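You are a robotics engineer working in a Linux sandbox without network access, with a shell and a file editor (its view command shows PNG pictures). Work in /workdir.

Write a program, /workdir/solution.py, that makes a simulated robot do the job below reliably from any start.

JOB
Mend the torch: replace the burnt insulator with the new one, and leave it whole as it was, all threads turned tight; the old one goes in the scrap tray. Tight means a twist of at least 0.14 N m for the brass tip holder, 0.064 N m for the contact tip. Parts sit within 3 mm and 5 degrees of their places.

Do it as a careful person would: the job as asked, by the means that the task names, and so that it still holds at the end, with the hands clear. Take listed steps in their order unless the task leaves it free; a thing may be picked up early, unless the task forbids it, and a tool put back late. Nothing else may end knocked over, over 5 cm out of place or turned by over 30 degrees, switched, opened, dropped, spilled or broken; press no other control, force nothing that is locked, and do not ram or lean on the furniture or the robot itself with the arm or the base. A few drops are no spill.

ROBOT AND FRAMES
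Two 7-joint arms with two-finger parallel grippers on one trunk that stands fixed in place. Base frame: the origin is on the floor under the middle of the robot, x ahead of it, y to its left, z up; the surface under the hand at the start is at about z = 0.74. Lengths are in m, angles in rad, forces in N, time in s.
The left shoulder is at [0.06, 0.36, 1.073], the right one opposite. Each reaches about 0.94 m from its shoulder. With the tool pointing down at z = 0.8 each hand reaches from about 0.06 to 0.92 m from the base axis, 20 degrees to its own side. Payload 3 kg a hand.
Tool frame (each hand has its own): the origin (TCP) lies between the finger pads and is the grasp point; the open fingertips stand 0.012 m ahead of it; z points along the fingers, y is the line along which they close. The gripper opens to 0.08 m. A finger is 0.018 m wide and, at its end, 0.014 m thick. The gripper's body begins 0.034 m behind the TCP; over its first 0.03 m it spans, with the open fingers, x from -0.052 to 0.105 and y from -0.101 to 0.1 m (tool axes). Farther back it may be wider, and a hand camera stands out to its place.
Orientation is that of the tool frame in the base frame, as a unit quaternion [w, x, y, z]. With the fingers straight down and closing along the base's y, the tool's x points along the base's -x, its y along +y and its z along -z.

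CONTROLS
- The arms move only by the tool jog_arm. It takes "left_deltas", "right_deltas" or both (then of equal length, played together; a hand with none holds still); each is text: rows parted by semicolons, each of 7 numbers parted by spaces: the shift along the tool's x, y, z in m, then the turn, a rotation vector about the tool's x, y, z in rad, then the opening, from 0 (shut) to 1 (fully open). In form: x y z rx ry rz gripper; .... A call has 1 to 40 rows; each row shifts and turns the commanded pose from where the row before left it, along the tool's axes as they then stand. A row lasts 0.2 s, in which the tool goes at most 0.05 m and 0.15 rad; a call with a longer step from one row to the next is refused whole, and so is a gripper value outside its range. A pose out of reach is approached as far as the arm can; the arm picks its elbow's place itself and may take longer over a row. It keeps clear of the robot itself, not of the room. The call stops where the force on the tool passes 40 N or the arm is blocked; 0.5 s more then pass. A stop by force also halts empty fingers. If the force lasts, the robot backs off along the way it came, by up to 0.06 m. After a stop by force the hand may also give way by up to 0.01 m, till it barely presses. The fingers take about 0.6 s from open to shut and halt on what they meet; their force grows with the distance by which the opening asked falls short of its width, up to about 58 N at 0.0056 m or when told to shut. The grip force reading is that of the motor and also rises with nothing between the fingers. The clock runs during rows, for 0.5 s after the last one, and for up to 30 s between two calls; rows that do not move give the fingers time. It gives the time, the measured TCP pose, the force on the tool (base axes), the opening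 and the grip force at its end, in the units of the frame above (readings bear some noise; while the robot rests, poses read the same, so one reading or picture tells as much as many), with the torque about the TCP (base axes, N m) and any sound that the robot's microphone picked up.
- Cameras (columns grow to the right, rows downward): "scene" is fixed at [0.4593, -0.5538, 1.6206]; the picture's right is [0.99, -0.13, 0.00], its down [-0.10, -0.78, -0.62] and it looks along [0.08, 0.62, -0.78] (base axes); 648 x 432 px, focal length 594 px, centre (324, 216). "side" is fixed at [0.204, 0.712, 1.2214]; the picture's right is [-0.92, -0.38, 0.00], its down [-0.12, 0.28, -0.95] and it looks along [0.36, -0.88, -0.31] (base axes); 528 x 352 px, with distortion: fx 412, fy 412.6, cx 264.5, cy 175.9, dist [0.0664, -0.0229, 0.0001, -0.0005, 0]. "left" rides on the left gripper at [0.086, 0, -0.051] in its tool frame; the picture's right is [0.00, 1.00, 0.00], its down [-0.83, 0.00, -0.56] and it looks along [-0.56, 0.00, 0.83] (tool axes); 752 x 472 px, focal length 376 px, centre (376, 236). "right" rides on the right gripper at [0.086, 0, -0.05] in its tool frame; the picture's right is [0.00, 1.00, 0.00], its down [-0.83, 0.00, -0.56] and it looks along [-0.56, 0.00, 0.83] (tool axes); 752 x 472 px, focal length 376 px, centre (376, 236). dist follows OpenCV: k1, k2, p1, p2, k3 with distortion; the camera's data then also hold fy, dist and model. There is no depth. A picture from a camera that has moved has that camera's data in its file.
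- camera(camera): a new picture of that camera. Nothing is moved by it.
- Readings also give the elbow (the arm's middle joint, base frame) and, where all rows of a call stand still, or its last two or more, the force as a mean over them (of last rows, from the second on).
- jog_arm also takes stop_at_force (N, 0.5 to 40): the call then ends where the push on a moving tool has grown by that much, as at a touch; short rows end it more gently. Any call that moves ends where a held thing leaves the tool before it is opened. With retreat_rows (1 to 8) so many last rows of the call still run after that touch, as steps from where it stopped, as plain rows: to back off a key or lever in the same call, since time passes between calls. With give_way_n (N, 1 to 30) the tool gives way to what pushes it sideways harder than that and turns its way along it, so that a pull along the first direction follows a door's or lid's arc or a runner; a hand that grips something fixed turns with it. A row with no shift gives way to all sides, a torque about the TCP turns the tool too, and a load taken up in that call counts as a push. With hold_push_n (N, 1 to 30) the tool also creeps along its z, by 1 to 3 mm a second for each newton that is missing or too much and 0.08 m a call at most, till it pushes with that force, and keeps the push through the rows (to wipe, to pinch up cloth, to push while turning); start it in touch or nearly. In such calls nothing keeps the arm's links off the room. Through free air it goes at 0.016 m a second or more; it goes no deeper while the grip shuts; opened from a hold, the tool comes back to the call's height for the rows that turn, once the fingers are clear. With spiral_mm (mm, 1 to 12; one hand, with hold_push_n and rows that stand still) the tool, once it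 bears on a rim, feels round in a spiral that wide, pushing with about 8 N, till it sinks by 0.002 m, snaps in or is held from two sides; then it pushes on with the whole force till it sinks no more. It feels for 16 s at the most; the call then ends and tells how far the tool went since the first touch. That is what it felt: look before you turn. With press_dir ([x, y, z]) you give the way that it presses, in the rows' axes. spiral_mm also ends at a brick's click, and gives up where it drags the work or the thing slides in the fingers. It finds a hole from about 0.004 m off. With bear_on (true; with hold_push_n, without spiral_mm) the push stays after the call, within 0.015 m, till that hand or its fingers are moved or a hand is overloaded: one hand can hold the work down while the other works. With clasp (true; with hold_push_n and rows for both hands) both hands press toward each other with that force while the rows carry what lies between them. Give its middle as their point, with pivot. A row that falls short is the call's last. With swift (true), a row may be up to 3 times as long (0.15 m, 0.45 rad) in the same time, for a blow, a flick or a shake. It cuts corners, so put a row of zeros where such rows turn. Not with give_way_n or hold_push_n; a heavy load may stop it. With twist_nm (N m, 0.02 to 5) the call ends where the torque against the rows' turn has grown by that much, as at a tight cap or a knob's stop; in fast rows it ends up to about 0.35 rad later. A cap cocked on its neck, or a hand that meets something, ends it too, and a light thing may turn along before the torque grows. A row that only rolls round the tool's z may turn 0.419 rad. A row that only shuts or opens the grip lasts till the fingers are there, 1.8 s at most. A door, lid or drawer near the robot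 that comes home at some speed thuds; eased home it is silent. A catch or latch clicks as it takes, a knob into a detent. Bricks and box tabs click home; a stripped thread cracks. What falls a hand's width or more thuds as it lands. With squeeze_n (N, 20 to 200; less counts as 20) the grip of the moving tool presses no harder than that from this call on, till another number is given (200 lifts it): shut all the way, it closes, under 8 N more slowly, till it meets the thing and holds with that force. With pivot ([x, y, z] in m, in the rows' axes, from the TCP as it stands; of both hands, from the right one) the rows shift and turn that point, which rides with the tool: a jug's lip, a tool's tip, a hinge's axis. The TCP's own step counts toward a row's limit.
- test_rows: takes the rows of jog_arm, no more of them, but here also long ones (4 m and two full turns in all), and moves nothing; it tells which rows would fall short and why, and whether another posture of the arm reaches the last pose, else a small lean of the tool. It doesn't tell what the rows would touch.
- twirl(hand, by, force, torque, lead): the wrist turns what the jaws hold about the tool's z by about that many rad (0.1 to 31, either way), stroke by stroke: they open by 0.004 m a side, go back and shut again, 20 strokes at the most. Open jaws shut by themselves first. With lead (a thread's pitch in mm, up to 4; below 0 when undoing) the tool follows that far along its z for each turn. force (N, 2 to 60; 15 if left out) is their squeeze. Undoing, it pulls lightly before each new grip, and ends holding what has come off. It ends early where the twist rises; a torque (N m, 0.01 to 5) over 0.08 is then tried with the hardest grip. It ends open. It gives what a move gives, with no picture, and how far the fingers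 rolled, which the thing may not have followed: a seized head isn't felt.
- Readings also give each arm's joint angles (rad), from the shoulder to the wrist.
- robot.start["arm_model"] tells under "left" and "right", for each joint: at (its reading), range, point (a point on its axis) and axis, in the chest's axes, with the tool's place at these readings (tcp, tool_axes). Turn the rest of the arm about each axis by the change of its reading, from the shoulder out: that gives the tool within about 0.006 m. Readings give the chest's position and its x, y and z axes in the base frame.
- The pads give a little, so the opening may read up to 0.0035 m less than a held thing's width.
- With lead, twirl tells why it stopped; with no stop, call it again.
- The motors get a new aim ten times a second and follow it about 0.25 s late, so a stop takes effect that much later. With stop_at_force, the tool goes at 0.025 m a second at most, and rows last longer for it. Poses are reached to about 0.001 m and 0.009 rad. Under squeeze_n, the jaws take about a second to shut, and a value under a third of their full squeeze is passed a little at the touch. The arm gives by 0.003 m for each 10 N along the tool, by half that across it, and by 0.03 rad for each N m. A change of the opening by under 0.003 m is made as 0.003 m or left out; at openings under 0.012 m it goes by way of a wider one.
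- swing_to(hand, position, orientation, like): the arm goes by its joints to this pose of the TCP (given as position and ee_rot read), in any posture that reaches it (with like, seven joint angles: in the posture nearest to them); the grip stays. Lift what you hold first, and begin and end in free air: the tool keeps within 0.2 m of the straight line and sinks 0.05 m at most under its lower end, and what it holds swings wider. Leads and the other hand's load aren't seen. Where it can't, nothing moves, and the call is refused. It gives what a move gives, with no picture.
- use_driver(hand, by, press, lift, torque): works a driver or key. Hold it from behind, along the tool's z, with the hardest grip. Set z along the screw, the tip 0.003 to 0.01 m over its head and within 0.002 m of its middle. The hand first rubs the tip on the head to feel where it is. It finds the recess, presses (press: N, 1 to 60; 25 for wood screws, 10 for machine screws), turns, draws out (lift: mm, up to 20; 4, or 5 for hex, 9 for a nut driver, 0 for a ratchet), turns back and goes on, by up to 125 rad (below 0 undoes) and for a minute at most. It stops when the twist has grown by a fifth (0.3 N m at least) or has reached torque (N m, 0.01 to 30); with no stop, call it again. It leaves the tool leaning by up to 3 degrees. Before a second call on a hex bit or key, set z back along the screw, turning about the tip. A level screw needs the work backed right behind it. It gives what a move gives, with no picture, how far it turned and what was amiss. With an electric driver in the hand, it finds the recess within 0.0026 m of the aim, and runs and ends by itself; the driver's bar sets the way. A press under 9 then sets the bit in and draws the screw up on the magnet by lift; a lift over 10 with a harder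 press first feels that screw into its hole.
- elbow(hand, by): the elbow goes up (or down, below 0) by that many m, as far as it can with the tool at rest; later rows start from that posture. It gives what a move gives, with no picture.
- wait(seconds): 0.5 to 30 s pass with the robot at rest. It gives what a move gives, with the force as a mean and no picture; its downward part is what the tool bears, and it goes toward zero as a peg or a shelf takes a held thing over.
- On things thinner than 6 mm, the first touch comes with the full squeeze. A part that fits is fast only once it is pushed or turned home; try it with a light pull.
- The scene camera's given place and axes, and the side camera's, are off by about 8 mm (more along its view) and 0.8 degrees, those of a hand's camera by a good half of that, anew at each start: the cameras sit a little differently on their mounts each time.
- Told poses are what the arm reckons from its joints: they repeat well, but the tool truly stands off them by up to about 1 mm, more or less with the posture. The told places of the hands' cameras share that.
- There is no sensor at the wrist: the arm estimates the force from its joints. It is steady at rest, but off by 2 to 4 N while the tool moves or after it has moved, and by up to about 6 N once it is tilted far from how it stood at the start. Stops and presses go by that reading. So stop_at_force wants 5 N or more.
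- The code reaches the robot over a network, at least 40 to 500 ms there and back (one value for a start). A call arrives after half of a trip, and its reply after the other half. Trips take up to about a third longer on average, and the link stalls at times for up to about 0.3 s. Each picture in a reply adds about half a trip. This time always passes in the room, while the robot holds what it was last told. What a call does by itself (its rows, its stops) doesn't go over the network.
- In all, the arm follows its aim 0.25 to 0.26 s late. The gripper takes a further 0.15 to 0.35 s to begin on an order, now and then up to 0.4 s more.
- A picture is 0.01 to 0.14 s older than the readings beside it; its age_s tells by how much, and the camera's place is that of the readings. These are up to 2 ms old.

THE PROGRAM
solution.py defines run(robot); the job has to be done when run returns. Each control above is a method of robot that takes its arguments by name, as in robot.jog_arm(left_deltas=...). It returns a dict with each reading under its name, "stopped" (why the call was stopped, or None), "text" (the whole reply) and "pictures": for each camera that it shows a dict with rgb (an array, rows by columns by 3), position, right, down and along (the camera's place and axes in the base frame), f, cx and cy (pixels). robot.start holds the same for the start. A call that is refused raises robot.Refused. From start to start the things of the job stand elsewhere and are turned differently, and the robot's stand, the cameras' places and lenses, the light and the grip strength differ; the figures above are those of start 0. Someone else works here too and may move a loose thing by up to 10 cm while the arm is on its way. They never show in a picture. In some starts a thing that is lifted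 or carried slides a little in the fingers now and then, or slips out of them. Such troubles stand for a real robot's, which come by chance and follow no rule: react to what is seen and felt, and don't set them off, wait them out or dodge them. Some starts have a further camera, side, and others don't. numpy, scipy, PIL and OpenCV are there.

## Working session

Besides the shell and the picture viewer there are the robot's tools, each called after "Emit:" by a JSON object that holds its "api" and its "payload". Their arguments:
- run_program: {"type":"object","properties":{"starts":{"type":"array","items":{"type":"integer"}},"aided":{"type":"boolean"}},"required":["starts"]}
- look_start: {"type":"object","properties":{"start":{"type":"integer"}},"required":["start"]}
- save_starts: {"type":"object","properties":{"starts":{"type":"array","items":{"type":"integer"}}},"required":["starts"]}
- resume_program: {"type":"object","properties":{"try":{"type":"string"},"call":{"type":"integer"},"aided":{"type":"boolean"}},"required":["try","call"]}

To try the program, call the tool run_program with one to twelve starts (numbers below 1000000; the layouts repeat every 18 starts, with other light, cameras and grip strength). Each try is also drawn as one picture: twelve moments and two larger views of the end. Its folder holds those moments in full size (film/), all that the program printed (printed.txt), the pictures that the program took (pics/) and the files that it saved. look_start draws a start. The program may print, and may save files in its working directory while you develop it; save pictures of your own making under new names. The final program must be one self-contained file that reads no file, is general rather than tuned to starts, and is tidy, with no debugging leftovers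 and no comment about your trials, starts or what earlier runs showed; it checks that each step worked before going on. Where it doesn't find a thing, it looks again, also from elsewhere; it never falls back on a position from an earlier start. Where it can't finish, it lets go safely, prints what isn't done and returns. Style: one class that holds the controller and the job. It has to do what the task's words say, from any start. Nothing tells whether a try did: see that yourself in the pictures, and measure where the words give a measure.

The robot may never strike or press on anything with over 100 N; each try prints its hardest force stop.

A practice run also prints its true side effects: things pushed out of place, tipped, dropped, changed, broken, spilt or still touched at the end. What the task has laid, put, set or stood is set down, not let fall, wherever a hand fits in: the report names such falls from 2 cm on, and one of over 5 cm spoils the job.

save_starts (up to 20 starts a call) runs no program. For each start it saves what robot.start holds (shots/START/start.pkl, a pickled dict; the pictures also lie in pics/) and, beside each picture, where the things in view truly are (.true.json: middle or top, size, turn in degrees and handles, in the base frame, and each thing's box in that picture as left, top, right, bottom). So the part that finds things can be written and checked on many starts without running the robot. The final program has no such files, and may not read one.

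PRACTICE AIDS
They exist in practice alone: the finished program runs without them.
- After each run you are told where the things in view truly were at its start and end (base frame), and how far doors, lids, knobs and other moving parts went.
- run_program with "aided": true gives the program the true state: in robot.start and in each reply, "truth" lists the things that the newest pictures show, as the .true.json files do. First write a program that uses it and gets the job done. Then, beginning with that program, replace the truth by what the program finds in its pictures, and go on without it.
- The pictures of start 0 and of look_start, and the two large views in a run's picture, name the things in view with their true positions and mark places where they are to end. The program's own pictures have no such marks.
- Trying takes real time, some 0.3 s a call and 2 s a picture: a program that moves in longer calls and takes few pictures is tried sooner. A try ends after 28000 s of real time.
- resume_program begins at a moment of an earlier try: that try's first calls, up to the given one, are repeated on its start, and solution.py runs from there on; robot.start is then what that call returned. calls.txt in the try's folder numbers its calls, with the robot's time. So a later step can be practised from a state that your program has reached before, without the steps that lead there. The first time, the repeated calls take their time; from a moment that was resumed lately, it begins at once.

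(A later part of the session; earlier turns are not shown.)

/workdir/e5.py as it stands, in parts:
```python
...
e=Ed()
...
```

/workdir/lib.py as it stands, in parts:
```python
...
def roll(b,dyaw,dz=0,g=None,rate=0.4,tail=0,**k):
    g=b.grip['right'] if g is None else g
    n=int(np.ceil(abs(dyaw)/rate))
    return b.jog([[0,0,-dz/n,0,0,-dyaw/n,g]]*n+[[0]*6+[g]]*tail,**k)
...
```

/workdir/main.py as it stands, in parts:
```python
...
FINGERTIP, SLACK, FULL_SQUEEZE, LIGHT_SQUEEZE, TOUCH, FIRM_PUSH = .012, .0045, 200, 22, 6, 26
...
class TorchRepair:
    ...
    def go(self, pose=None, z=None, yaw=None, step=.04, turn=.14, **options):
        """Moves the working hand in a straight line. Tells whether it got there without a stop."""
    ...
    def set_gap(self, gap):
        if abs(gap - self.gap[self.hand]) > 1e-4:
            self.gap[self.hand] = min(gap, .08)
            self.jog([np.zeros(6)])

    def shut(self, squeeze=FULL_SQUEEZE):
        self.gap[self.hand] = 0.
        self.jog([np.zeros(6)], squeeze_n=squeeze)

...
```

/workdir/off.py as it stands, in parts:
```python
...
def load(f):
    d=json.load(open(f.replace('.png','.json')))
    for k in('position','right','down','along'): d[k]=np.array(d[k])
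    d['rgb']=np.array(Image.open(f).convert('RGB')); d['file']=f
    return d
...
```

```bash
cd /workdir && python3 lg.py 26.15 84 102 "gas nozzle" | cut -c1-200; grep "match gas\|plan_grasp\|slip_on" runs/026_start15/notes.txt | head -8 | cut -c1-160
```

```text
84 jog_ recover/pick_up/locate/look/travel/go    t149 r p[ 522.  -219.4  920.8] y-2.98 F[0.  0.2 0.6] g80.1/0 |gas n [ 520 -222  774] y-90 t0 
85 jog_ recover/pick_up/locate/look/travel/go    t150 r p[ 521.9 -219.4  851.4] y-2.98 F[-0.4  1.2  1.7] g80.1/0 |gas n [ 520 -222  774] y-90 t0 
86 came recover/pick_up/locate                   |gas n [ 520 -222  774] y-90 t0 
87 jog_ recover/pick_up/travel/go                t158 r p[ 521.  -219.3  928.8] y-2.99 F[0.  1.2 1.3] g80.1/0 |gas n [ 520 -222  774] y-90 t0 
88 jog_ recover/pick_up/travel/go                t163 r p[ 519.7 -222.   929.4] y0.90 F[0.8 0.8 0.5] g80.1/0 |gas n [ 520 -222  774] y-90 t0 
89 jog_ recover/pick_up/travel/go                t164 r p[ 519.7 -221.9  839.3] y0.90 F[-1.5  1.7  1.8] g80.1/0 |gas n [ 520 -222  774] y-90 t0 
90 jog_ recover/pick_up/set_gap                  t166 r p[ 519.7 -222.1  839.3] y0.90 F[-1.5  1.5  1.5] g39.3/0 |gas n [ 520 -222  774] y-90 t0 
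91 jog_ recover/pick_up/take/lower/go            t170 r p[ 519.8 -222.2  779.7] y0.90 F[-0.5  0.4  1.8] g39.3/0 |gas n [ 520 -222  774] y-90 t0 
92 jog_ recover/pick_up/take/shut                t171 r p[ 519.8 -222.3  779.9] y0.90 F[-0.4  0.6  1.9] g26.4/46 |gas n [ 520 -222  774] y-90 t0 
93 jog_ recover/pick_up/go                       t173 r p[ 519.4 -222.3  802.3] y0.90 F[-0.7  0.3 -1.1] g26.4/46 |gas n [ 519 -222  797] y-90 t0 d[0.1 0.5 0.1] 
94 jog_ park/set_down/carry/travel/go            t174 r p[ 519.7 -222.3  821.9] y0.90 F[ 0.9 -0.5 -1.2] g26.4/46 |gas n [ 520 -222  817] y-90 t0 d[-0.4 -0.1 -0.3] 
95 jog_ park/set_down/carry/travel/go            t176 r p[ 589.5 -480.1  822.3] y0.60 F[ 0.6  2.2 -0.2] g26.4/45 |gas n [ 589 -480  817] y-107 t0 d[0.4 0.4 0.1] 
96 jog_ park/set_down/carry/travel/go            t177 r p[ 589.5 -480.2  816.7] y0.60 F[ 1.  -0.3  0.8] g26.4/46 |gas n [ 590 -480  811] y-107 t0 d[-0.5 -0.1  0.5] 
97 jog_ park/set_down/slip_on/lower/go           t181 r p[ 590.1 -479.9  791.9] y0.60 F[-0.1  0.6  2.8] g26.4/46 |gas n [ 590 -480  786] y-107 t0 d[ 0.2 -0.   0.7] 
98 jog_ park/set_down/let_go/go                  t182 r p[ 590.1 -479.9  791.9] y0.60 F[0.3 0.2 2.2] g26.4/46 |gas n [ 590 -480  786] y-107 t0 d[ 0.2 -0.   0.7] 
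99 jog_ park/set_down/let_go/set_gap             t183 r p[ 590.  -479.8  791.8] y0.60 F[-0.2  0.6  1.6] g36.4/0 |gas n [ 592 -483  787] y-107 t4 
100 jog_ park/set_down/go                        t185 r p[ 588.9 -479.8  845.1] y0.60 F[ 0.6 -0.3 -1. ] g36.4/0 |gas n [ 592 -484  840] y-107 t1 
101 jog_ take_off/hover/go                       t187 r p[ 588.9 -479.8  965.5] y0.60 F[ 0.9 -0.8  0.7] g36.4/0 |gas n [ 594 -533  758] y44 t103 
102 jog_ take_off/hover/travel/go                t190 r p[ 589.8 -149.7  965.5] y1.47 F[-0.4 -0.4  0.9] g36.4/0 |gas n [ 403 -704  754] y43 t90 
[86] match gas nozzle near [ 0.518  -0.22    0.7692] -> [ 0.5198 -0.2221  0.7745] [0. 0. 1.] up True cpu 4.7
[86] plan_grasp right [ 0.5198 -0.2221  0.78    0.9     0.    ] gap 0.039 w 0.027 slack 0.004 plain 1 merit 0.0069 cpu 2.1
[97] slip_on 1.2 cpu 0.0
  [136 t=258] set_down/slip_on/lower/go [] stopped in row 14 (right hand): touch; the
[137] slip_on 1.7 cpu 0.0
  [155 t=290] set_down/slip_on/lower/go [] stopped in row 14 (right hand): touch; the
[156] slip_on 1.6 cpu 0.0
  [174 t=321] set_down/slip_on/lower/go [] stopped in row 13 (right hand): touch; the
```

```bash
cd /workdir && sed -n 98,104p runs/026_start15/calls.txt | cut -c1-200; python3 - <<'E'
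import lg,numpy as np,glob,pickle
# every release seen with the truth: did the part move when the fingers opened?
N=dict(lg.N); N['diffuser']=('gas diffuser',0)
from collections import Counter
tot=Counter(); 
for d in sorted(glob.glob('runs/01[6-9]_*')+glob.glob('runs/02[016]_*')):
    try: L=pickle.load(open(d+'/log.pkl','rb'))
    except Exception: continue
    for a,b in zip(L,L[1:]):
        if 'let_go' in b['where'] and 'set_gap' in b['where'] and a.get('held'):
            name=N[a['held'][0]][0]; ta,tb=([t for t in e['out'].get('truth',[]) if t['name']==name] for e in (a,b))
            if ta and tb:
                ta,tb=ta[0],tb[0]; tot[name]+=1; mv=(np.array(tb['centre'])-ta['centre'])*1000
                if ta['tilt']<3 and (tb['tilt']-ta['tilt']>=2 and np.abs(mv[:2]).max()>.5):
                    h='right'; o=a['out']; from scipy.spatial.transform import Rotation as R
                    M=R.from_quat(np.roll(o[h+'_ee_rot'],-1)).as_matrix(); yaw=np.degrees(np.arctan2(-M[0,1],M[1,1]))
                    print(d[5:],b['n'],name,b['where'][-4],'tool move',mv@M,'tilt',tb['tilt'],'rel yaw %.0f'%((ta['yaw']-yaw)%360),'gap %.1f F %.0f'%(o[h+'_finger_gap']*1000,o[h+'_grip_force']))
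print(tot)
E
```

```text
98 177.4 s jog_arm
99 180.9 s jog_arm
100 181.8 s jog_arm
101 183.1 s jog_arm
102 185.1 s jog_arm
103 186.8 s jog_arm
104 189.9 s jog_arm
019_start4 340 gas nozzle put_on tool move [-0.2 -1.  -1. ] tilt 3 rel yaw 190 gap 26.4 F 50
020_start7 474 gas nozzle put_on tool move [-0.1 -1.  -1. ] tilt 3 rel yaw 308 gap 26.6 F 47
021_start8 302 gas diffuser put_on tool move [ 1.  -0.1  1. ] tilt 4 rel yaw 218 gap 19.6 F 43
026_start12 452 gas nozzle put_on tool move [-0. -2. -1.] tilt 3 rel yaw 182 gap 26.4 F 49
026_start15 99 gas nozzle set_down tool move [ 0.  -3.6 -1. ] tilt 4 rel yaw 219 gap 26.4 F 46
026_start15 811 gas nozzle put_on tool move [-0.2 -2.  -1. ] tilt 4 rel yaw 315 gap 26.4 F 46
026_start17 488 gas nozzle put_on tool move [-0. -2. -1.] tilt 4 rel yaw 221 gap 26.4 F 47
026_start4 421 gas nozzle put_on tool move [-0.2 -1.  -1. ] tilt 3 rel yaw 190 gap 26.4 F 50
Counter({'steel nozzle ring': 78, 'new insulator': 77, 'gas nozzle': 75, 'brass tip holder': 50, 'gas diffuser': 39, 'burnt insulator': 39})
```

```bash
cd /workdir && cat > exp_stick.py <<'E'

def run(robot):
    np.set_printoptions(suppress=True,precision=4,linewidth=200)
    j=TorchRepair(robot); j.gap['right']=0.
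    def show(tag):
        r=j.reading
        print(tag,[(t['centre'],t.get('tilt')) for t in r['truth'] if t['name']=='gas nozzle'],np.array(r['right_position']),r['right_finger_gap'],r['right_grip_force'],np.array(r['right_wrist_force']))
    def rise(): j.go(z=j.aim['right'][2]+.02,step=.008); show('up 20'); j.go(z=j.aim['right'][2]-.02,step=.008); show('down')
    exec(VARIANT)
VARIANT='''
j.shut(LIGHT_SQUEEZE); show('light')
j.set_gap(.036); show('open'); rise()
for k in range(6):
    j.go(yaw=j.aim['right'][3]+.13); j.shut(); j.go(z=j.aim['right'][2]+.002); j.go(z=j.aim['right'][2]-.002); j.set_gap(.036); show('full, turned')
'''
E
cat main.py exp_stick.py > solution.py
```

```text
(no output)
```

Emit:
{"api": "resume_program", "payload": {"try": "026_start15", "call": 100, "aided": true}}

```text
start 15: the program ran to its end; ended at 218 s after 34 calls; force stops 0; side effects: torch nozzle is still touched; picture: runs/027_start15/film.png
truly, at the start (base frame, m): new insulator middle [0.545, 0.022, 0.75], turned -72.0 degrees; steel nozzle ring middle [0.59, -0.15, 0.861], turned -90.0 degrees; contact tip middle [0.59, -0.15, 0.917], turned -90.0 degrees; gas nozzle middle [0.59, -0.15, 0.902], turned -90.0 degrees; burnt insulator middle [0.59, -0.15, 0.855], turned -90.0 degrees; torch scrap top [0.531, 0.128, 0.744], turned -79.0 degrees; scrap tray middle [0.531, 0.128, 0.755], turned -79.0 degrees
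truly, at the end (base frame, m): new insulator middle [0.545, 0.022, 0.75], turned -72.0 degrees; steel nozzle ring middle [0.59, -0.15, 0.861], turned -90.0 degrees; contact tip middle [0.59, -0.15, 0.917], turned -90.0 degrees; gas nozzle middle [0.593, -0.481, 0.787], turned -91.0 degrees; burnt insulator middle [0.59, -0.15, 0.855], turned -90.0 degrees; torch scrap top [0.531, 0.128, 0.744], turned -79.0 degrees
light [([0.59, -0.48, 0.786], 0)] [ 0.5898 -0.4799  0.792 ] 0.0265 23.7 [0.  0.2 2. ]
open [([0.592, -0.483, 0.787], 4)] [ 0.5897 -0.4798  0.7919] 0.0366 0.0 [-0.2  0.3  2. ]
up 20 [([0.593, -0.484, 0.806], 1)] [ 0.5896 -0.4801  0.8117] 0.0366 0.1 [ 0.   0.8 -0.8]
down [([0.592, -0.483, 0.787], 4)] [ 0.59   -0.4795  0.7918] 0.0366 0.1 [ 0.8 -0.3  2.4]
full, turned [([0.591, -0.481, 0.786], 0)] [ 0.5898 -0.48    0.7919] 0.0364 0.0 [-0.3  1.1  1.4]
full, turned [([0.592, -0.482, 0.787], 3)] [ 0.5894 -0.4795  0.7917] 0.0364 0.1 [-0.6  1.8  1.8]
full, turned [([0.593, -0.482, 0.787], 4)] [ 0.5896 -0.48    0.7919] 0.0366 0.1 [-1.3  1.   0.6]
full, turned [([0.593, -0.482, 0.787], 4)] [ 0.5897 -0.4799  0.7918] 0.0366 0.2 [-0.2  0.6  0.5]
full, turned [([0.593, -0.481, 0.787], 4)] [ 0.5897 -0.4798  0.7919] 0.0364 0.1 [-0.9  0.6  0.4]
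full, turned [([0.593, -0.481, 0.787], 4)] [ 0.5892 -0.4801  0.7918] 0.0364 0.1 [1.  0.9 1.6]
```

```bash
cd /workdir; ls; wc -l main.py; cat exp_stick.py; cat dev.py
```

```text
dev.py
ds.py
e1.py
e2.py
e3.py
e4.py
e5.py
e6.py
ed.py
exp_drop.py
exp_reach.py
exp_slip.py
exp_stick.py
exp_tilt.py
fk.py
last.sh
lg.py
lib.py
main.py
mk.sh
montage.py
o1.txt
o2.py
o3.py
o4.py
o5.py
off.py
old
pics
rp.py
runs
rw1.py
rw2.py
rw3.py
rw4.py
rw5.py
rw6.py
shots
slides.py
sm.py
solution.py
start0
t1.py
t10.py
t11.py
t12.py
t13.py
t14.py
t15.py
t16.py
t17.py
t18.pkl
t18.py
t19.py
t2.py
t20.py
t21.py
t22.py
t23.py
t24.py
t25.py
t3.py
t4.py
t5.py
t6.py
t7.py
t8.py
t9.py
tmp
1293 main.py

def run(robot):
    np.set_printoptions(suppress=True,precision=4,linewidth=200)
    j=TorchRepair(robot); j.gap['right']=0.
    def show(tag):
        r=j.reading
        print(tag,[(t['centre'],t.get('tilt')) for t in r['truth'] if t['name']=='gas nozzle'],np.array(r['right_position']),r['right_finger_gap'],r['right_grip_force'],np.array(r['right_wrist_force']))
    def rise(): j.go(z=j.aim['right'][2]+.02,step=.008); show('up 20'); j.go(z=j.aim['right'][2]-.02,step=.008); show('down')
    exec(VARIANT)
VARIANT='''
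j.shut(LIGHT_SQUEEZE); show('light')
j.set_gap(.036); show('open'); rise()
for k in range(6):
    j.go(yaw=j.aim['right'][3]+.13); j.shut(); j.go(z=j.aim['right'][2]+.002); j.go(z=j.aim['right'][2]-.002); j.set_gap(.036); show('full, turned')
'''


# ---- practice only: logs every call with the truth beside it
import pickle as _pickle, time as _time, traceback as _tb
np.set_printoptions(suppress=True, precision=4, linewidth=200)
_NOTES = []
def _note(*a, show=False):
    line = ' '.join(str(x) for x in a); _NOTES.append(line)
    if show: print(line, flush=True)
class _Spy:
    def __init__(s, robot):
        s.r = robot; s.start = robot.start; s.Refused = robot.Refused; s.log = []; s.job = None; s.t = 0; s.hook = None
    def __getattr__(s, name):
        def call(**k):
            try: out = getattr(s.r, name)(**k)
            except s.Refused as e:
                _note('  [%d] REFUSED' % len(s.log), name, str(e)[:150], show=True); raise
            s.t = out.get('time', s.t)
            held = s.job.held if s.job else None
            s.log.append(dict(n=len(s.log) + 1, call=name, args=k, where=[f.name for f in _tb.extract_stack()[:-1] if f.name not in ('wrapped', 'transfer')][-7:],
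                              out={a: b for a, b in out.items() if a != 'pictures'},
                              held=held and (held.part.name, held.foot.copy(), held.axis.copy())))
            heard = [l for l in out['text'].split('\n') if l.startswith('heard')]
            stop = out.get('stopped') or ''
            if heard or stop:
                hard = 'lower' not in s.log[-1]['where'] and name != 'twirl' and stop and 'slip_on' not in s.log[-1]['where']
                _note('  [%d t=%.0f]' % (len(s.log), s.t), '/'.join(s.log[-1]['where'][-5:-1]), heard, stop[:90].replace('the force on the tool changed by as much as was asked','touch').split('; the comm')[0], show=bool(hard or any('thud' in h or 'crack' in h for h in heard)))
            return out
        return call
def _wrap(job, spy, name, fmt):
    f = getattr(job, name)
    def wrapped(*a, **k):
        t = _time.process_time(); r = f(*a, **k)
        _note('[%d]' % len(spy.log), name, fmt(a, k, r), 'cpu %.1f' % (_time.process_time() - t)); return r
    setattr(job, name, wrapped)
def run(robot):
    spy = _Spy(robot); job = spy.job = TorchRepair(spy)
    _wrap(job, spy, 'feel', lambda a, k, r: '%s %s %.1f' % (a[0].name, a[2:], r * 1000))
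    _wrap(job, spy, 'slip_on', lambda a, k, r: '%.1f' % (r * 1000))
    _wrap(job, spy, 'match', lambda a, k, r: '%s near %s -> %s' % (a[1].name, a[2], r and '%s %s up %s' % (job.middle(a[1], r), r.axis, r.upright)))
    _wrap(job, spy, 'plan_grasp', lambda a, k, r: '%s %s gap %.3f w %.3f slack %.3f plain %d merit %.4f' % (r.hand, r.pose, r.gap, r.width, r.slack, r.plain, r.merit))
    _wrap(job, spy, 'adjust', lambda a, k, r: r)
    if '_experiment' in globals(): _experiment(job, spy)
    try: job.run()
    except Exception: print(_tb.format_exc())
    finally:
        _note('calls', len(spy.log), 'time', spy.t, 'cpu', int(_time.process_time()), show=True)
        _note('calls axis', job.axis, 'torch', job.torch, 'rack', job.rack, 'mount', job.mount, 'tray', job.tray)
        _pickle.dump(spy.log, open('log.pkl', 'wb')); open('notes.txt', 'w').write('\n'.join(_NOTES) + '\n')
```

```bash
cd /workdir; sed -n 1,420p main.py
```

```text
"""Mends a welding torch: strips its head onto the rack, scraps the burnt insulator, rebuilds the head on the new one.

A pose is (x, y, z, yaw, lean): the fingers point down, lean about their closing line and turn about the vertical.
"""
from collections import namedtuple
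from functools import lru_cache
from itertools import product
from types import SimpleNamespace

import cv2
import numpy as np
from scipy.ndimage import gaussian_filter1d, map_coordinates
from scipy.optimize import least_squares
from scipy.spatial.transform import Rotation

# rims: (height over its foot, radius); bores: inner radius at foot and top; home: height of its foot on the torch;
# grip: height of the TCP over its foot; probe: (finger gap, height over its foot) at which the fingertips bear on it;
# peg: its place along the rack.
Part = namedtuple("Part", "name colour rims bores home grip probe peg")
NOZZLE = Part("gas nozzle", "copper", ((0, .0134), (.046, .0134), (.069, .0103)), (.0125, .0077),
              .867, .040, (.0135, .069), -.110)
HOLDER = Part("tip holder", "brass", ((0, .0095), (.0125, .0095), (.0125, .0084), (.025, .0084), (.025, .0062),
                                      (.043, .0062), (.051, .0033)), (.0065, 0), .883, .0215, (0., .051), 0.)
DIFFUSER = Part("diffuser", "white", ((0, .0104), (.018, .0104)), (.0078, .0078), .865, .016, (.017, .018), .055)
RING = Part("nozzle ring", "steel", ((0, .0138), (.011, .0138)), (.0108, .0108), .856, .0148, (.0235, .011), .110)
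NEW = Part("new insulator", "beige", ((0, .0135), (.011, .0135), (.011, .0103), (.020, .0103)), (.0079, .0078),
           .845, .0165, (.017, .020), None)
BURNT = NEW._replace(name="burnt insulator", colour="brown")
PARKED = (NOZZLE, HOLDER, DIFFUSER, RING)

TABLE, TRAY_FLOOR, PLATE_TOP, RACK_TOP, TRAY_RIM, STUB_TOP, TORCH_TOP = .740, .744, .748, .752, .770, .8915, .936
RACK_HALF, PLATE_HALF, PLATE_AHEAD, TRAY_HALF = (.135, .022), (.0816, .05), .0516, (.06, .045)
PEG_HEIGHT, RACK_HOLE, MOUTH_RADIUS, LEAFLET_HALF, LEAFLET_SLOPE = .007, -.055, .00785, .211, .54
PITCH, THREAD_LENGTH = .0015, .0045
TIP_GRIP, TIP_WIDTH = .039, .012
MISSING = -.0045  # Fingers that feel for a part and get this far below its place have not met it.
HOLDER_TWIST, TIP_TWIST = .16, .085

UP = np.array([0, 0, 1.])
CIRCLE = np.array([[np.cos(angle), np.sin(angle), 0] for angle in np.arange(32) * np.pi / 16])
CELL = .002
MAP = np.insert(np.mgrid[.2:1.:CELL, -.8:.5:CELL], 2, TABLE, axis=0).transpose(1, 2, 0)

SHOULDER = {"left": np.array([.06, .36, 1.073]), "right": np.array([.06, -.36, 1.073])}
YAW_RANGE = {"left": (-3.3, 1.75), "right": (-1.75, 3.3)}
YAWS, LEANS = np.arange(-4.2, 4.3, .1), np.arange(-6, 7) * .15
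REST = {"left": (.42, .40, 1.15, 0, 0), "right": (.42, -.40, 1.15, 0, 0)}
OVERVIEWS = (((.45, 0, 1.15, 0, 0), (.68, .04, 1.1, -.6, .3), (.7, -.25, 1.1, 1.6, .2), (.62, -.2, 1.1, 2.6, 0),
              (.5, -.4, 1.15, 0, 0)),
             ((.55, -.25, 1.15, -1.2, .1), (.3, -.2, 1.15, 0, .2), (.55, .05, 1.15, 1.2, .1), (.65, -.55, 1.1, 1.2, .1)))
FINGERTIP, SLACK, FULL_SQUEEZE, LIGHT_SQUEEZE, TOUCH, FIRM_PUSH = .012, .0045, 200, 22, 6, 26

# Colours, as bounds on the logarithms of red/green, blue/green and green, less those of the table.
COLOURS = {
    "table": ((-.09, .09), (-.07, .07), (-.9, .6)),
    "blue": ((-3, .1), (.35, 3), (-3, 3)),
    "red": ((.5, 5), (-.15, .3), (-3, 3)),
    "green": ((-3, -.4), (-3, -.2), (-3, 3)),
    "paper": ((.14, .32), (-.02, .11), (.1, 3)),
    "copper": ((.45, 2), (-1.2, -.2), (-3, .3)),
    "brass": ((.2, 1), (-1.6, -.25), (-3, .3)),
    "white": ((.12, .28), (0, .13), (-.1, 3)),
    "steel": ((.1, .3), (0, .16), (-.3, 3)),
    "brown": ((.24, .55), (-.15, .05), (-3, -.5)),
    "beige": ((.14, .4), (-.7, -.12), (-.9, 3)),
}


class TorchRepair:
    def __init__(self, robot):
        self.robot = robot
        self.reading = robot.start
        self.hand = "right"
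        self.aim = {hand: self.measured(hand) for hand in SHOULDER}
        self.aim_is_exact = {hand: False for hand in SHOULDER}
        self.gap = {hand: .08 for hand in SHOULDER}
        self.mount = {hand: np.zeros(6) for hand in SHOULDER}
        self.axis = self.torch = self.rack = self.tray = self.bare = None
        self.stem, self.sag = TORCH_TOP, 0.
        self.first_views = {}
        self.tried = []
        self.scenery = {}
        self.places = {}
        self.held = None

    # ------------------------------------------------------------------ moving

    @staticmethod
    def rotation(poses):
        """The tool's axes at a pose, or at each of several."""
        angles = np.asarray(poses, float)[..., 3:5]
        return Rotation.from_euler("ZY", angles + [0, np.pi]).as_matrix()

    @staticmethod
    def bearing(hand, places):
        """The direction from the shoulder to a place."""
        offset = np.asarray(places, float)[..., :2] - SHOULDER[hand][:2]
        return np.arctan2(offset[..., 1], offset[..., 0])

    def measured(self, hand=None):
        hand = hand or self.hand
        position = self.reading[hand + "_position"]
        axes = Rotation.from_quat(np.roll(self.reading[hand + "_ee_rot"], -1)).as_matrix()
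        roll = self.reading[hand + "_joint angles"][6]
        rough = self.bearing(hand, position) + (roll if hand == "left" else -roll)
        yaw = rough + (np.arctan2(-axes[0, 1], axes[1, 1]) - rough + np.pi) % (2 * np.pi) - np.pi
        return np.array([*position, yaw, np.arctan2(axes[2, 0], -axes[2, 2])])

    def flange(self, hand, poses):
        """For each pose: the tool's z, the place of the last joint, and the way square to z from it to the shoulder."""
        along = self.rotation(poses)[:, :, 2]
        flange = poses[:, :3] - .207 * along
        inward = SHOULDER[hand] - flange
        return along, flange, self.unit(inward - (inward * along).sum(1, keepdims=True) * along)

    def reachable(self, hand, poses):
        _, flange, inward = self.flange(hand, poses)
        stretch = np.linalg.norm(flange + .088 * inward - SHOULDER[hand], axis=1)
        roll = poses[:, 3] - self.bearing(hand, poses)
        low, high = YAW_RANGE[hand]
        spare = .3 * np.abs(poses[:, 4])
        return (stretch < .71) & (stretch > .27) & (roll >= low + spare) & (roll <= high - spare)

    def go(self, pose=None, z=None, yaw=None, step=.04, turn=.14, **options):
        """Moves the working hand in a straight line. Tells whether it got there without a stop."""
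        start = self.aim[self.hand]
        goal = np.array(start if pose is None else pose, float)
        goal[2] = goal[2] if z is None else z
        goal[3] = goal[3] if yaw is None else yaw
        change = goal - start
        count = max(1, int(np.ceil(max(np.linalg.norm(change[:3]) / step, np.linalg.norm(change[3:]) / turn))))
        path = np.linspace(start, goal, count + 1)
        axes = self.rotation(path)
        shifts, goal[:3] = [], start[:3]
        for row_axes, point in zip(axes, path[1:, :3]):
            shifts.append(((point - goal[:3]) @ row_axes).round(4))  # The robot takes shifts in whole tenths of a mm.
            goal[:3] += row_axes @ shifts[-1]
        turns = Rotation.from_matrix(axes[:-1].transpose(0, 2, 1) @ axes[1:]).as_rotvec()
        for first in range(0, count, 40):
            self.jog(np.hstack([shifts, turns])[first:first + 40], **options)
            if self.reading["stopped"]:
                gone = (self.measured() - start) @ change / max(change @ change, 1e-12)
                self.aim[self.hand] = start + np.clip(gone, 0, 1) * change
                self.aim_is_exact[self.hand] = False
                return False
        self.aim[self.hand] = goal
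        return True

    def jog(self, steps, **options):
        rows = [[*step, self.gap[self.hand] / .08] for step in steps]
        text = ";".join(" ".join(f"{value:.7f}" for value in row) for row in rows)
        self.reading = self.robot.jog_arm(**{self.hand + "_deltas": text}, **options)
        if self.held and self.gap[self.hand] == 0:
            self.check_grip()

    def check_grip(self):
        """Notices where the held part is gone, or has slid so far that the fingers only have its thin end."""
        held, part = self.held, self.held.part
        if "left the tool" in str(self.reading["stopped"]):
            self.reading = dict(self.robot.wait(seconds=2), stopped=self.reading["stopped"])
        gap = self.reading[self.hand + "_finger_gap"]
        if gap < max(.004, min(held.width, 2 * part.rims[-1][1]) - .005):
            self.held = None
            raise RuntimeError(f"the {part.name} slipped out of the fingers")
        heights, radii = self.profile(part)
        slide = FINGERTIP + heights[np.argmax(2 * radii < gap + .0035)] - held.foot[2]
        if held.axis[2] < -.95 and slide > .01:
            held.foot[2] += slide
            raise RuntimeError(f"the {part.name} slid in the fingers")

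    def reset_aim(self, posture=None):
        """Gives the robot the present aim again, in free air, where a stop or a limit has left it with another."""
        pose = self.aim[self.hand]
        if posture or not self.aim_is_exact[self.hand] or np.abs(self.measured() - pose)[:3].max() > .0013:
            orientation = np.roll(Rotation.from_matrix(self.rotation(pose)).as_quat(), 1)
            try:
                self.reading = self.robot.swing_to(
                    hand=self.hand, position=pose[:3].tolist(), orientation=orientation.tolist(),
                    like=posture or list(self.reading[self.hand + "_joint angles"]))
                self.aim_is_exact[self.hand] = True
            except self.robot.Refused:
                self.aim[self.hand] = self.measured()

    def unwind(self, pose):
        """Goes to a high pose and brings the elbow back to its usual place, as the arm's errors vary with that."""
        self.travel(pose)
        joints = self.hand + "_joint angles"
        self.reset_aim([*self.robot.start[joints][:6], self.reading[joints][6]])

    def travel(self, pose):
        """Goes to a pose, rising on the way as far as what stands on the table makes it."""
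        pose = np.array(pose, float)
        start = self.aim[self.hand]
        path = np.linspace(start, pose, 30)
        height = min(start[2], pose[2])
        while height < 1.3 and np.abs(path[0] - path[-1]).max() > .003:
            path[:, 2] = height - .015
            if self.clearance(self.hand, path).min() > .012:
                break
            height += .01
        for end in (np.r_[start[:2], max(height, start[2]), start[3:]], np.r_[pose[:2], max(height, pose[2]), pose[3:]], pose):
            if np.abs(end - self.aim[self.hand]).max() > 1e-4:
                if not self.go(end, step=.04 if min(end[2], self.aim[self.hand][2]) > 1 else .028):
                    raise RuntimeError(f"the {self.hand} hand met something on its way")
                self.reset_aim()

    def carry(self, pose):
        """Takes the held part to a pose; it rises or sinks over bare table, where a fall does the least harm."""
        start = self.aim[self.hand]
        low, high = sorted((start, pose), key=lambda end: end[2])
        if high[2] - low[2] > .08:
            gates = np.array([(*spot, low[2], *high[3:]) for spot in self.bare_spots(.06, (high, .35), (low, .1))])
            usable = self.reachable(self.hand, gates) & (self.clearance(self.hand, gates) > .015)
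            if usable.any():
                self.travel(gates[usable][0])
        self.travel(pose)

    def use(self, hand):
        """Makes this hand the working one, with the other out of its way."""
        if hand != self.hand:
            self.unwind(REST[self.hand])
            self.hand = hand

    def set_gap(self, gap):
        if abs(gap - self.gap[self.hand]) > 1e-4:
            self.gap[self.hand] = min(gap, .08)
            self.jog([np.zeros(6)])

    def shut(self, squeeze=FULL_SQUEEZE):
        self.gap[self.hand] = 0.
        self.jog([np.zeros(6)], squeeze_n=squeeze)

    def grips(self, width, slack=SLACK, most=0.):
        return width - slack < self.reading[self.hand + "_finger_gap"] < max(width, most) + .0015

    def lower(self, z, step=.002, force=TOUCH):
        """Feels its way down to a height. Gives how far above it the hand came to rest."""
        for _ in range(5):
            before = self.measured()[2]
            if self.go(z=z, step=step, stop_at_force=force) or before - self.measured()[2] < .0007:
                break
        return self.measured()[2] - z

    def slip_on(self, z):
        """Lowers the held part over a peg or stem; where it lands on the rim, feels round for the way down."""
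        if self.lower(z) > .003:
            self.jog(np.zeros((2, 6)), hold_push_n=8, spiral_mm=3)
            self.aim[self.hand], self.aim_is_exact[self.hand] = self.measured(), False
            self.lower(z)
        return self.measured()[2] - z

    # ------------------------------------------------------------------ what stands in the way

    @staticmethod
    def point_on(frame, ahead, aside=0.):
        """The place (x, y) that lies so far ahead and to the left in a frame (x, y, heading)."""
        cos, sin = np.cos(frame[2]), np.sin(frame[2])
        return np.array([frame[0] + cos * ahead - sin * aside, frame[1] + sin * ahead + cos * aside])

    def block(self, frame, ahead, aside, half, top, rounding=0.):
        return (*self.point_on(frame, ahead, aside), frame[2], *half, rounding, top)

    def obstacles(self):
        """Upright blocks: x, y, heading, half length, half width, rounding, top."""
        blocks = [block for group in self.scenery.values() for block in group]
        if self.torch is not None:
            blocks += [self.block(self.torch, PLATE_AHEAD, 0, PLATE_HALF, PLATE_TOP),
                       self.block(self.torch, 0, 0, (0, 0), self.stem + .001, .015),
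                       self.block(self.torch, .025, 0, (.025, .010), .820),
                       self.block(self.torch, .062, 0, (.013, .024), .805),
                       self.block(self.torch, .096, 0, (.018, .012), .797, .003),
                       self.block(self.rack, 0, 0, RACK_HALF, RACK_TOP)]
            blocks += [self.block(self.torch, ahead, aside, (0, 0), .7505, .005)
                       for ahead in (-.018, .121) for aside in (-.038, .038)]
            blocks += [self.block(self.rack, ahead, -.012, (0, 0), RACK_TOP + .003, .004) for ahead in (-.082, .082)]
            blocks += [self.block(self.rack, part.peg, 0, (0, 0), RACK_TOP + PEG_HEIGHT, part.bores[0] - .001)
                       for part in PARKED]
        for part, place in self.places.items():
            for height, radius in part.rims:
                centre = place.foot + height * place.axis
                top = centre[2] + radius * np.hypot(*place.axis[:2]) + .003
                blocks.append((*centre[:2], 0, 0, 0, radius + .001, top))
        return blocks

    @staticmethod
    def shell(*spans, spacing=.008):
        """Points all over the faces of a box."""
        ticks = [np.linspace(low, high, int(np.ceil(abs(high - low) / spacing)) + 1) for low, high in spans]
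        points = np.stack(np.meshgrid(*ticks), -1).reshape(-1, 3)
        return points[np.isclose(points[:, :, None], np.array(spans)).any(axis=(1, 2))]

    def finger_points(self, gap):
        finger = self.shell((-.009, .009), (0, .0145), (-.034, .012), spacing=.0046)
        finger[:, 1] = gap / 2 + finger[:, 1] * np.interp(finger[:, 2], [-.034, -.006], [1.85, 1])
        return [finger, finger * [1, -1, 1]]

    def hand_points(self, gap):
        """The outside of the gripper and its camera, in the tool's axes."""
        palm = self.shell((-.021, .021), (-.103, .103), (-.1, -.034), spacing=.011)
        palm[:, 0] *= np.interp(palm[:, 2], [-.065, -.034], [1.5, 1])
        return np.vstack([*self.finger_points(gap), palm,
                          self.shell((-.053, -.029), (-.019, .019), (-.09, -.045), spacing=.015),
                          self.shell((.072, .114), (-.02, .02), (-.09, -.047), spacing=.014),
                          self.shell((.03, .08), (-.008, .008), (-.1, -.07), spacing=.016),
                          self.shell((-.05, .05), (-.05, .05), (-.24, -.1), spacing=.022)])

    @staticmethod
    def rim_points(part, foot, axis):
        """Rings of points all along a part."""
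        first = np.cross(axis, [.01, 1, .02] if abs(axis[1]) < .9 else [1, 0, 0])
        first /= np.linalg.norm(first)
        ring = CIRCLE[::2] @ [first, np.cross(axis, first), axis]
        rims = np.vstack([np.linspace(low, high, int((high[0] - low[0]) / .008) + 2)
                          for low, high in zip(part.rims, part.rims[1:])])
        return np.vstack([foot + height * axis + radius * ring for height, radius in np.unique(rims, axis=0)])

    def room(self, points, blocks):
        """How far each point is from the nearest block. A gap over a top counts sixfold, as heights are well known."""
        room = 6 * (points[..., 2] - TABLE)
        flat = points.reshape(-1, 3)
        low, high = flat.min(0), flat.max(0)
        for x, y, heading, half_length, half_width, rounding, top in blocks:
            span = np.hypot(half_length, half_width) + rounding + .1
            if low[2] > top + .02 or (low[:2] - span > (x, y)).any() or (high[:2] + span < (x, y)).any():
                continue
            near = points[..., 2] < top + .02
            dx, dy, dz = (points[near] - (x, y, top)).T
            ahead = np.abs(dx * np.cos(heading) + dy * np.sin(heading)) - half_length
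            aside = np.abs(dy * np.cos(heading) - dx * np.sin(heading)) - half_width
            beside = np.hypot(ahead.clip(0), aside.clip(0)) + np.maximum(ahead, aside).clip(None, 0) - rounding
            room[near] = np.minimum(room[near], np.maximum(beside, 6 * dz))
        return room

    def wrist_points(self, hand, poses):
        """For each pose, points on the underside of the wrist, wherever the elbow may swivel it."""
        along, flange, inward = self.flange(hand, poses)
        points = [((radius + .056 * np.sin(tilt)) * np.cos(turn), (radius + .056 * np.sin(tilt)) * np.sin(turn),
                   .056 * np.cos(tilt)) for radius, first, last in ((.088, -.9, 1), (.12, 0, 1.7))
                  for turn in np.arange(first, last, .17) for tilt in np.arange(-.8, 2, .4)]
        return flange[:, None] + np.array(points) @ np.stack([inward, np.cross(along, inward), along], axis=1)

    def clearance(self, hand, poses, gap=None):
        """For each pose, the room round hand and wrist: with the fingers at this gap, or else as they are, load and all."""
        if gap is None and self.held:
            points = np.vstack([self.hand_points(self.held.width),
                                self.rim_points(self.held.part, self.held.foot, self.held.axis)])
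        else:
            points = self.hand_points(self.gap[hand] if gap is None else gap)
        points = poses[:, None, :3] + points @ self.rotation(poses).transpose(0, 2, 1)
        return self.room(np.hstack([points, self.wrist_points(hand, poses)]), self.obstacles()).min(1)

    def choose(self, hand, poses, gaps, costs, enough, least=.0005):
        """The index and merit of the pose in reach that best weighs clearance, up to enough, against cost."""
        gaps = np.broadcast_to(gaps, len(poses))
        costs = costs + .0003 * np.abs(poses[:, 3] - self.bearing(hand, poses) - np.mean(YAW_RANGE[hand]))
        within = np.flatnonzero(self.reachable(hand, poses))
        order = within[np.argsort(costs[within])]
        merits = np.full(len(poses), -np.inf)
        for chunk in np.split(order, np.arange(150, len(order), 150)):
            if not len(chunk) or merits.max() > enough - costs[chunk[0]]:
                break
            for gap in np.unique(gaps[chunk]):
                some = chunk[gaps[chunk] == gap]
                fingers = np.vstack(self.finger_points(gap)) @ self.rotation(poses[some]).transpose(0, 2, 1)
                some = some[self.room(poses[some, None, :3] + fingers, self.obstacles()).min(1) > .0005]
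                if len(some):
                    room = self.clearance(hand, poses[some], gap)
                    merit = np.minimum(room, enough) + .03 * np.minimum(room, .04) - costs[some]
                    merits[some] = np.where(room > least, merit, -np.inf)
        return (int(merits.argmax()) if np.isfinite(merits.max()) else None), merits.max()

    def bare_spots(self, room, *pulls):
        """Places on the bare table, best first: with this much room round them and near the poses that pull."""
        spots = MAP[::8, ::8, :2].reshape(-1, 2)
        merits = np.minimum(self.bare[::8, ::8].ravel(), room)
        merits = merits - sum(weight * np.linalg.norm(spots - pose[:2], axis=1) for pose, weight in pulls)
        return spots[np.argsort(-merits)[:80]]

    # ------------------------------------------------------------------ seeing

    def view(self, picture, hand):
        logs = np.log(cv2.GaussianBlur(picture["rgb"].astype(np.float32), (0, 0), .7) + 4)
        tint = np.dstack([logs[..., 0] - logs[..., 1], logs[..., 2] - logs[..., 1], logs[..., 1]])
        sample = tint[::4, ::4].reshape(-1, 3)
        greenish = sample[(np.abs(sample[:, 0] + .25) < .15) & (np.abs(sample[:, 1] + .13) < .12)]
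        table = np.median(greenish, axis=0) if len(greenish) > 200 else np.array([-.2, -.1, 4.7])
        axes = Rotation.from_matrix(np.column_stack([picture[key] for key in ("right", "down", "along")])).as_matrix()
        view = SimpleNamespace(hand=hand, rgb=picture["rgb"].astype(np.float32), tint=tint - table.astype(np.float32),
                               origin=np.array(picture["position"]), axes=axes, focal=picture["f"],
                               centre=np.array([picture["cx"], picture["cy"]]) - .5, pose=self.measured(hand))
        own = self.finger_points(self.reading[hand + "_finger_gap"])
        if self.held and hand == self.hand:
            own.append(self.rim_points(self.held.part, self.held.foot, self.held.axis))
        view.clear = self.apart_from(view, [view.pose[:3] + points @ self.rotation(view.pose).T for points in own], 25)
        view.inside = cv2.erode(view.clear, np.ones((7, 7)), borderValue=0)
        return view

    def apart_from(self, view, bodies, margin):
        """The mask of a view without these bodies, each given by points on it, and so many pixels round them."""
        mask = np.ones(view.rgb.shape[:2], np.uint8)
        for points in bodies:
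            cv2.fillConvexPoly(mask, cv2.convexHull(self.project(view, points).clip(-2e4, 2e4).astype(np.int32)), 0)
        return cv2.erode(mask, np.ones((2 * margin + 1,) * 2))

    def look(self, pose=None):
        if pose is not None:
            self.travel(pose)
        return self.view(self.robot.camera(camera=self.hand)["pictures"][self.hand], self.hand)

    def camera(self, view, mount=None):
        mount = self.mount[view.hand] if mount is None else mount
        return view.origin + view.axes @ mount[:3], view.axes @ Rotation.from_rotvec(mount[3:]).as_matrix()

    def project(self, view, points, mount=None):
        origin, axes = self.camera(view, mount)
        local = (np.asarray(points) - origin) @ axes
        return local[..., :2] / local[..., 2:].clip(.005) * view.focal + view.centre

    def on_level(self, view, pixels, z):
        """Where the lines of sight through these pixels meet a height."""
```

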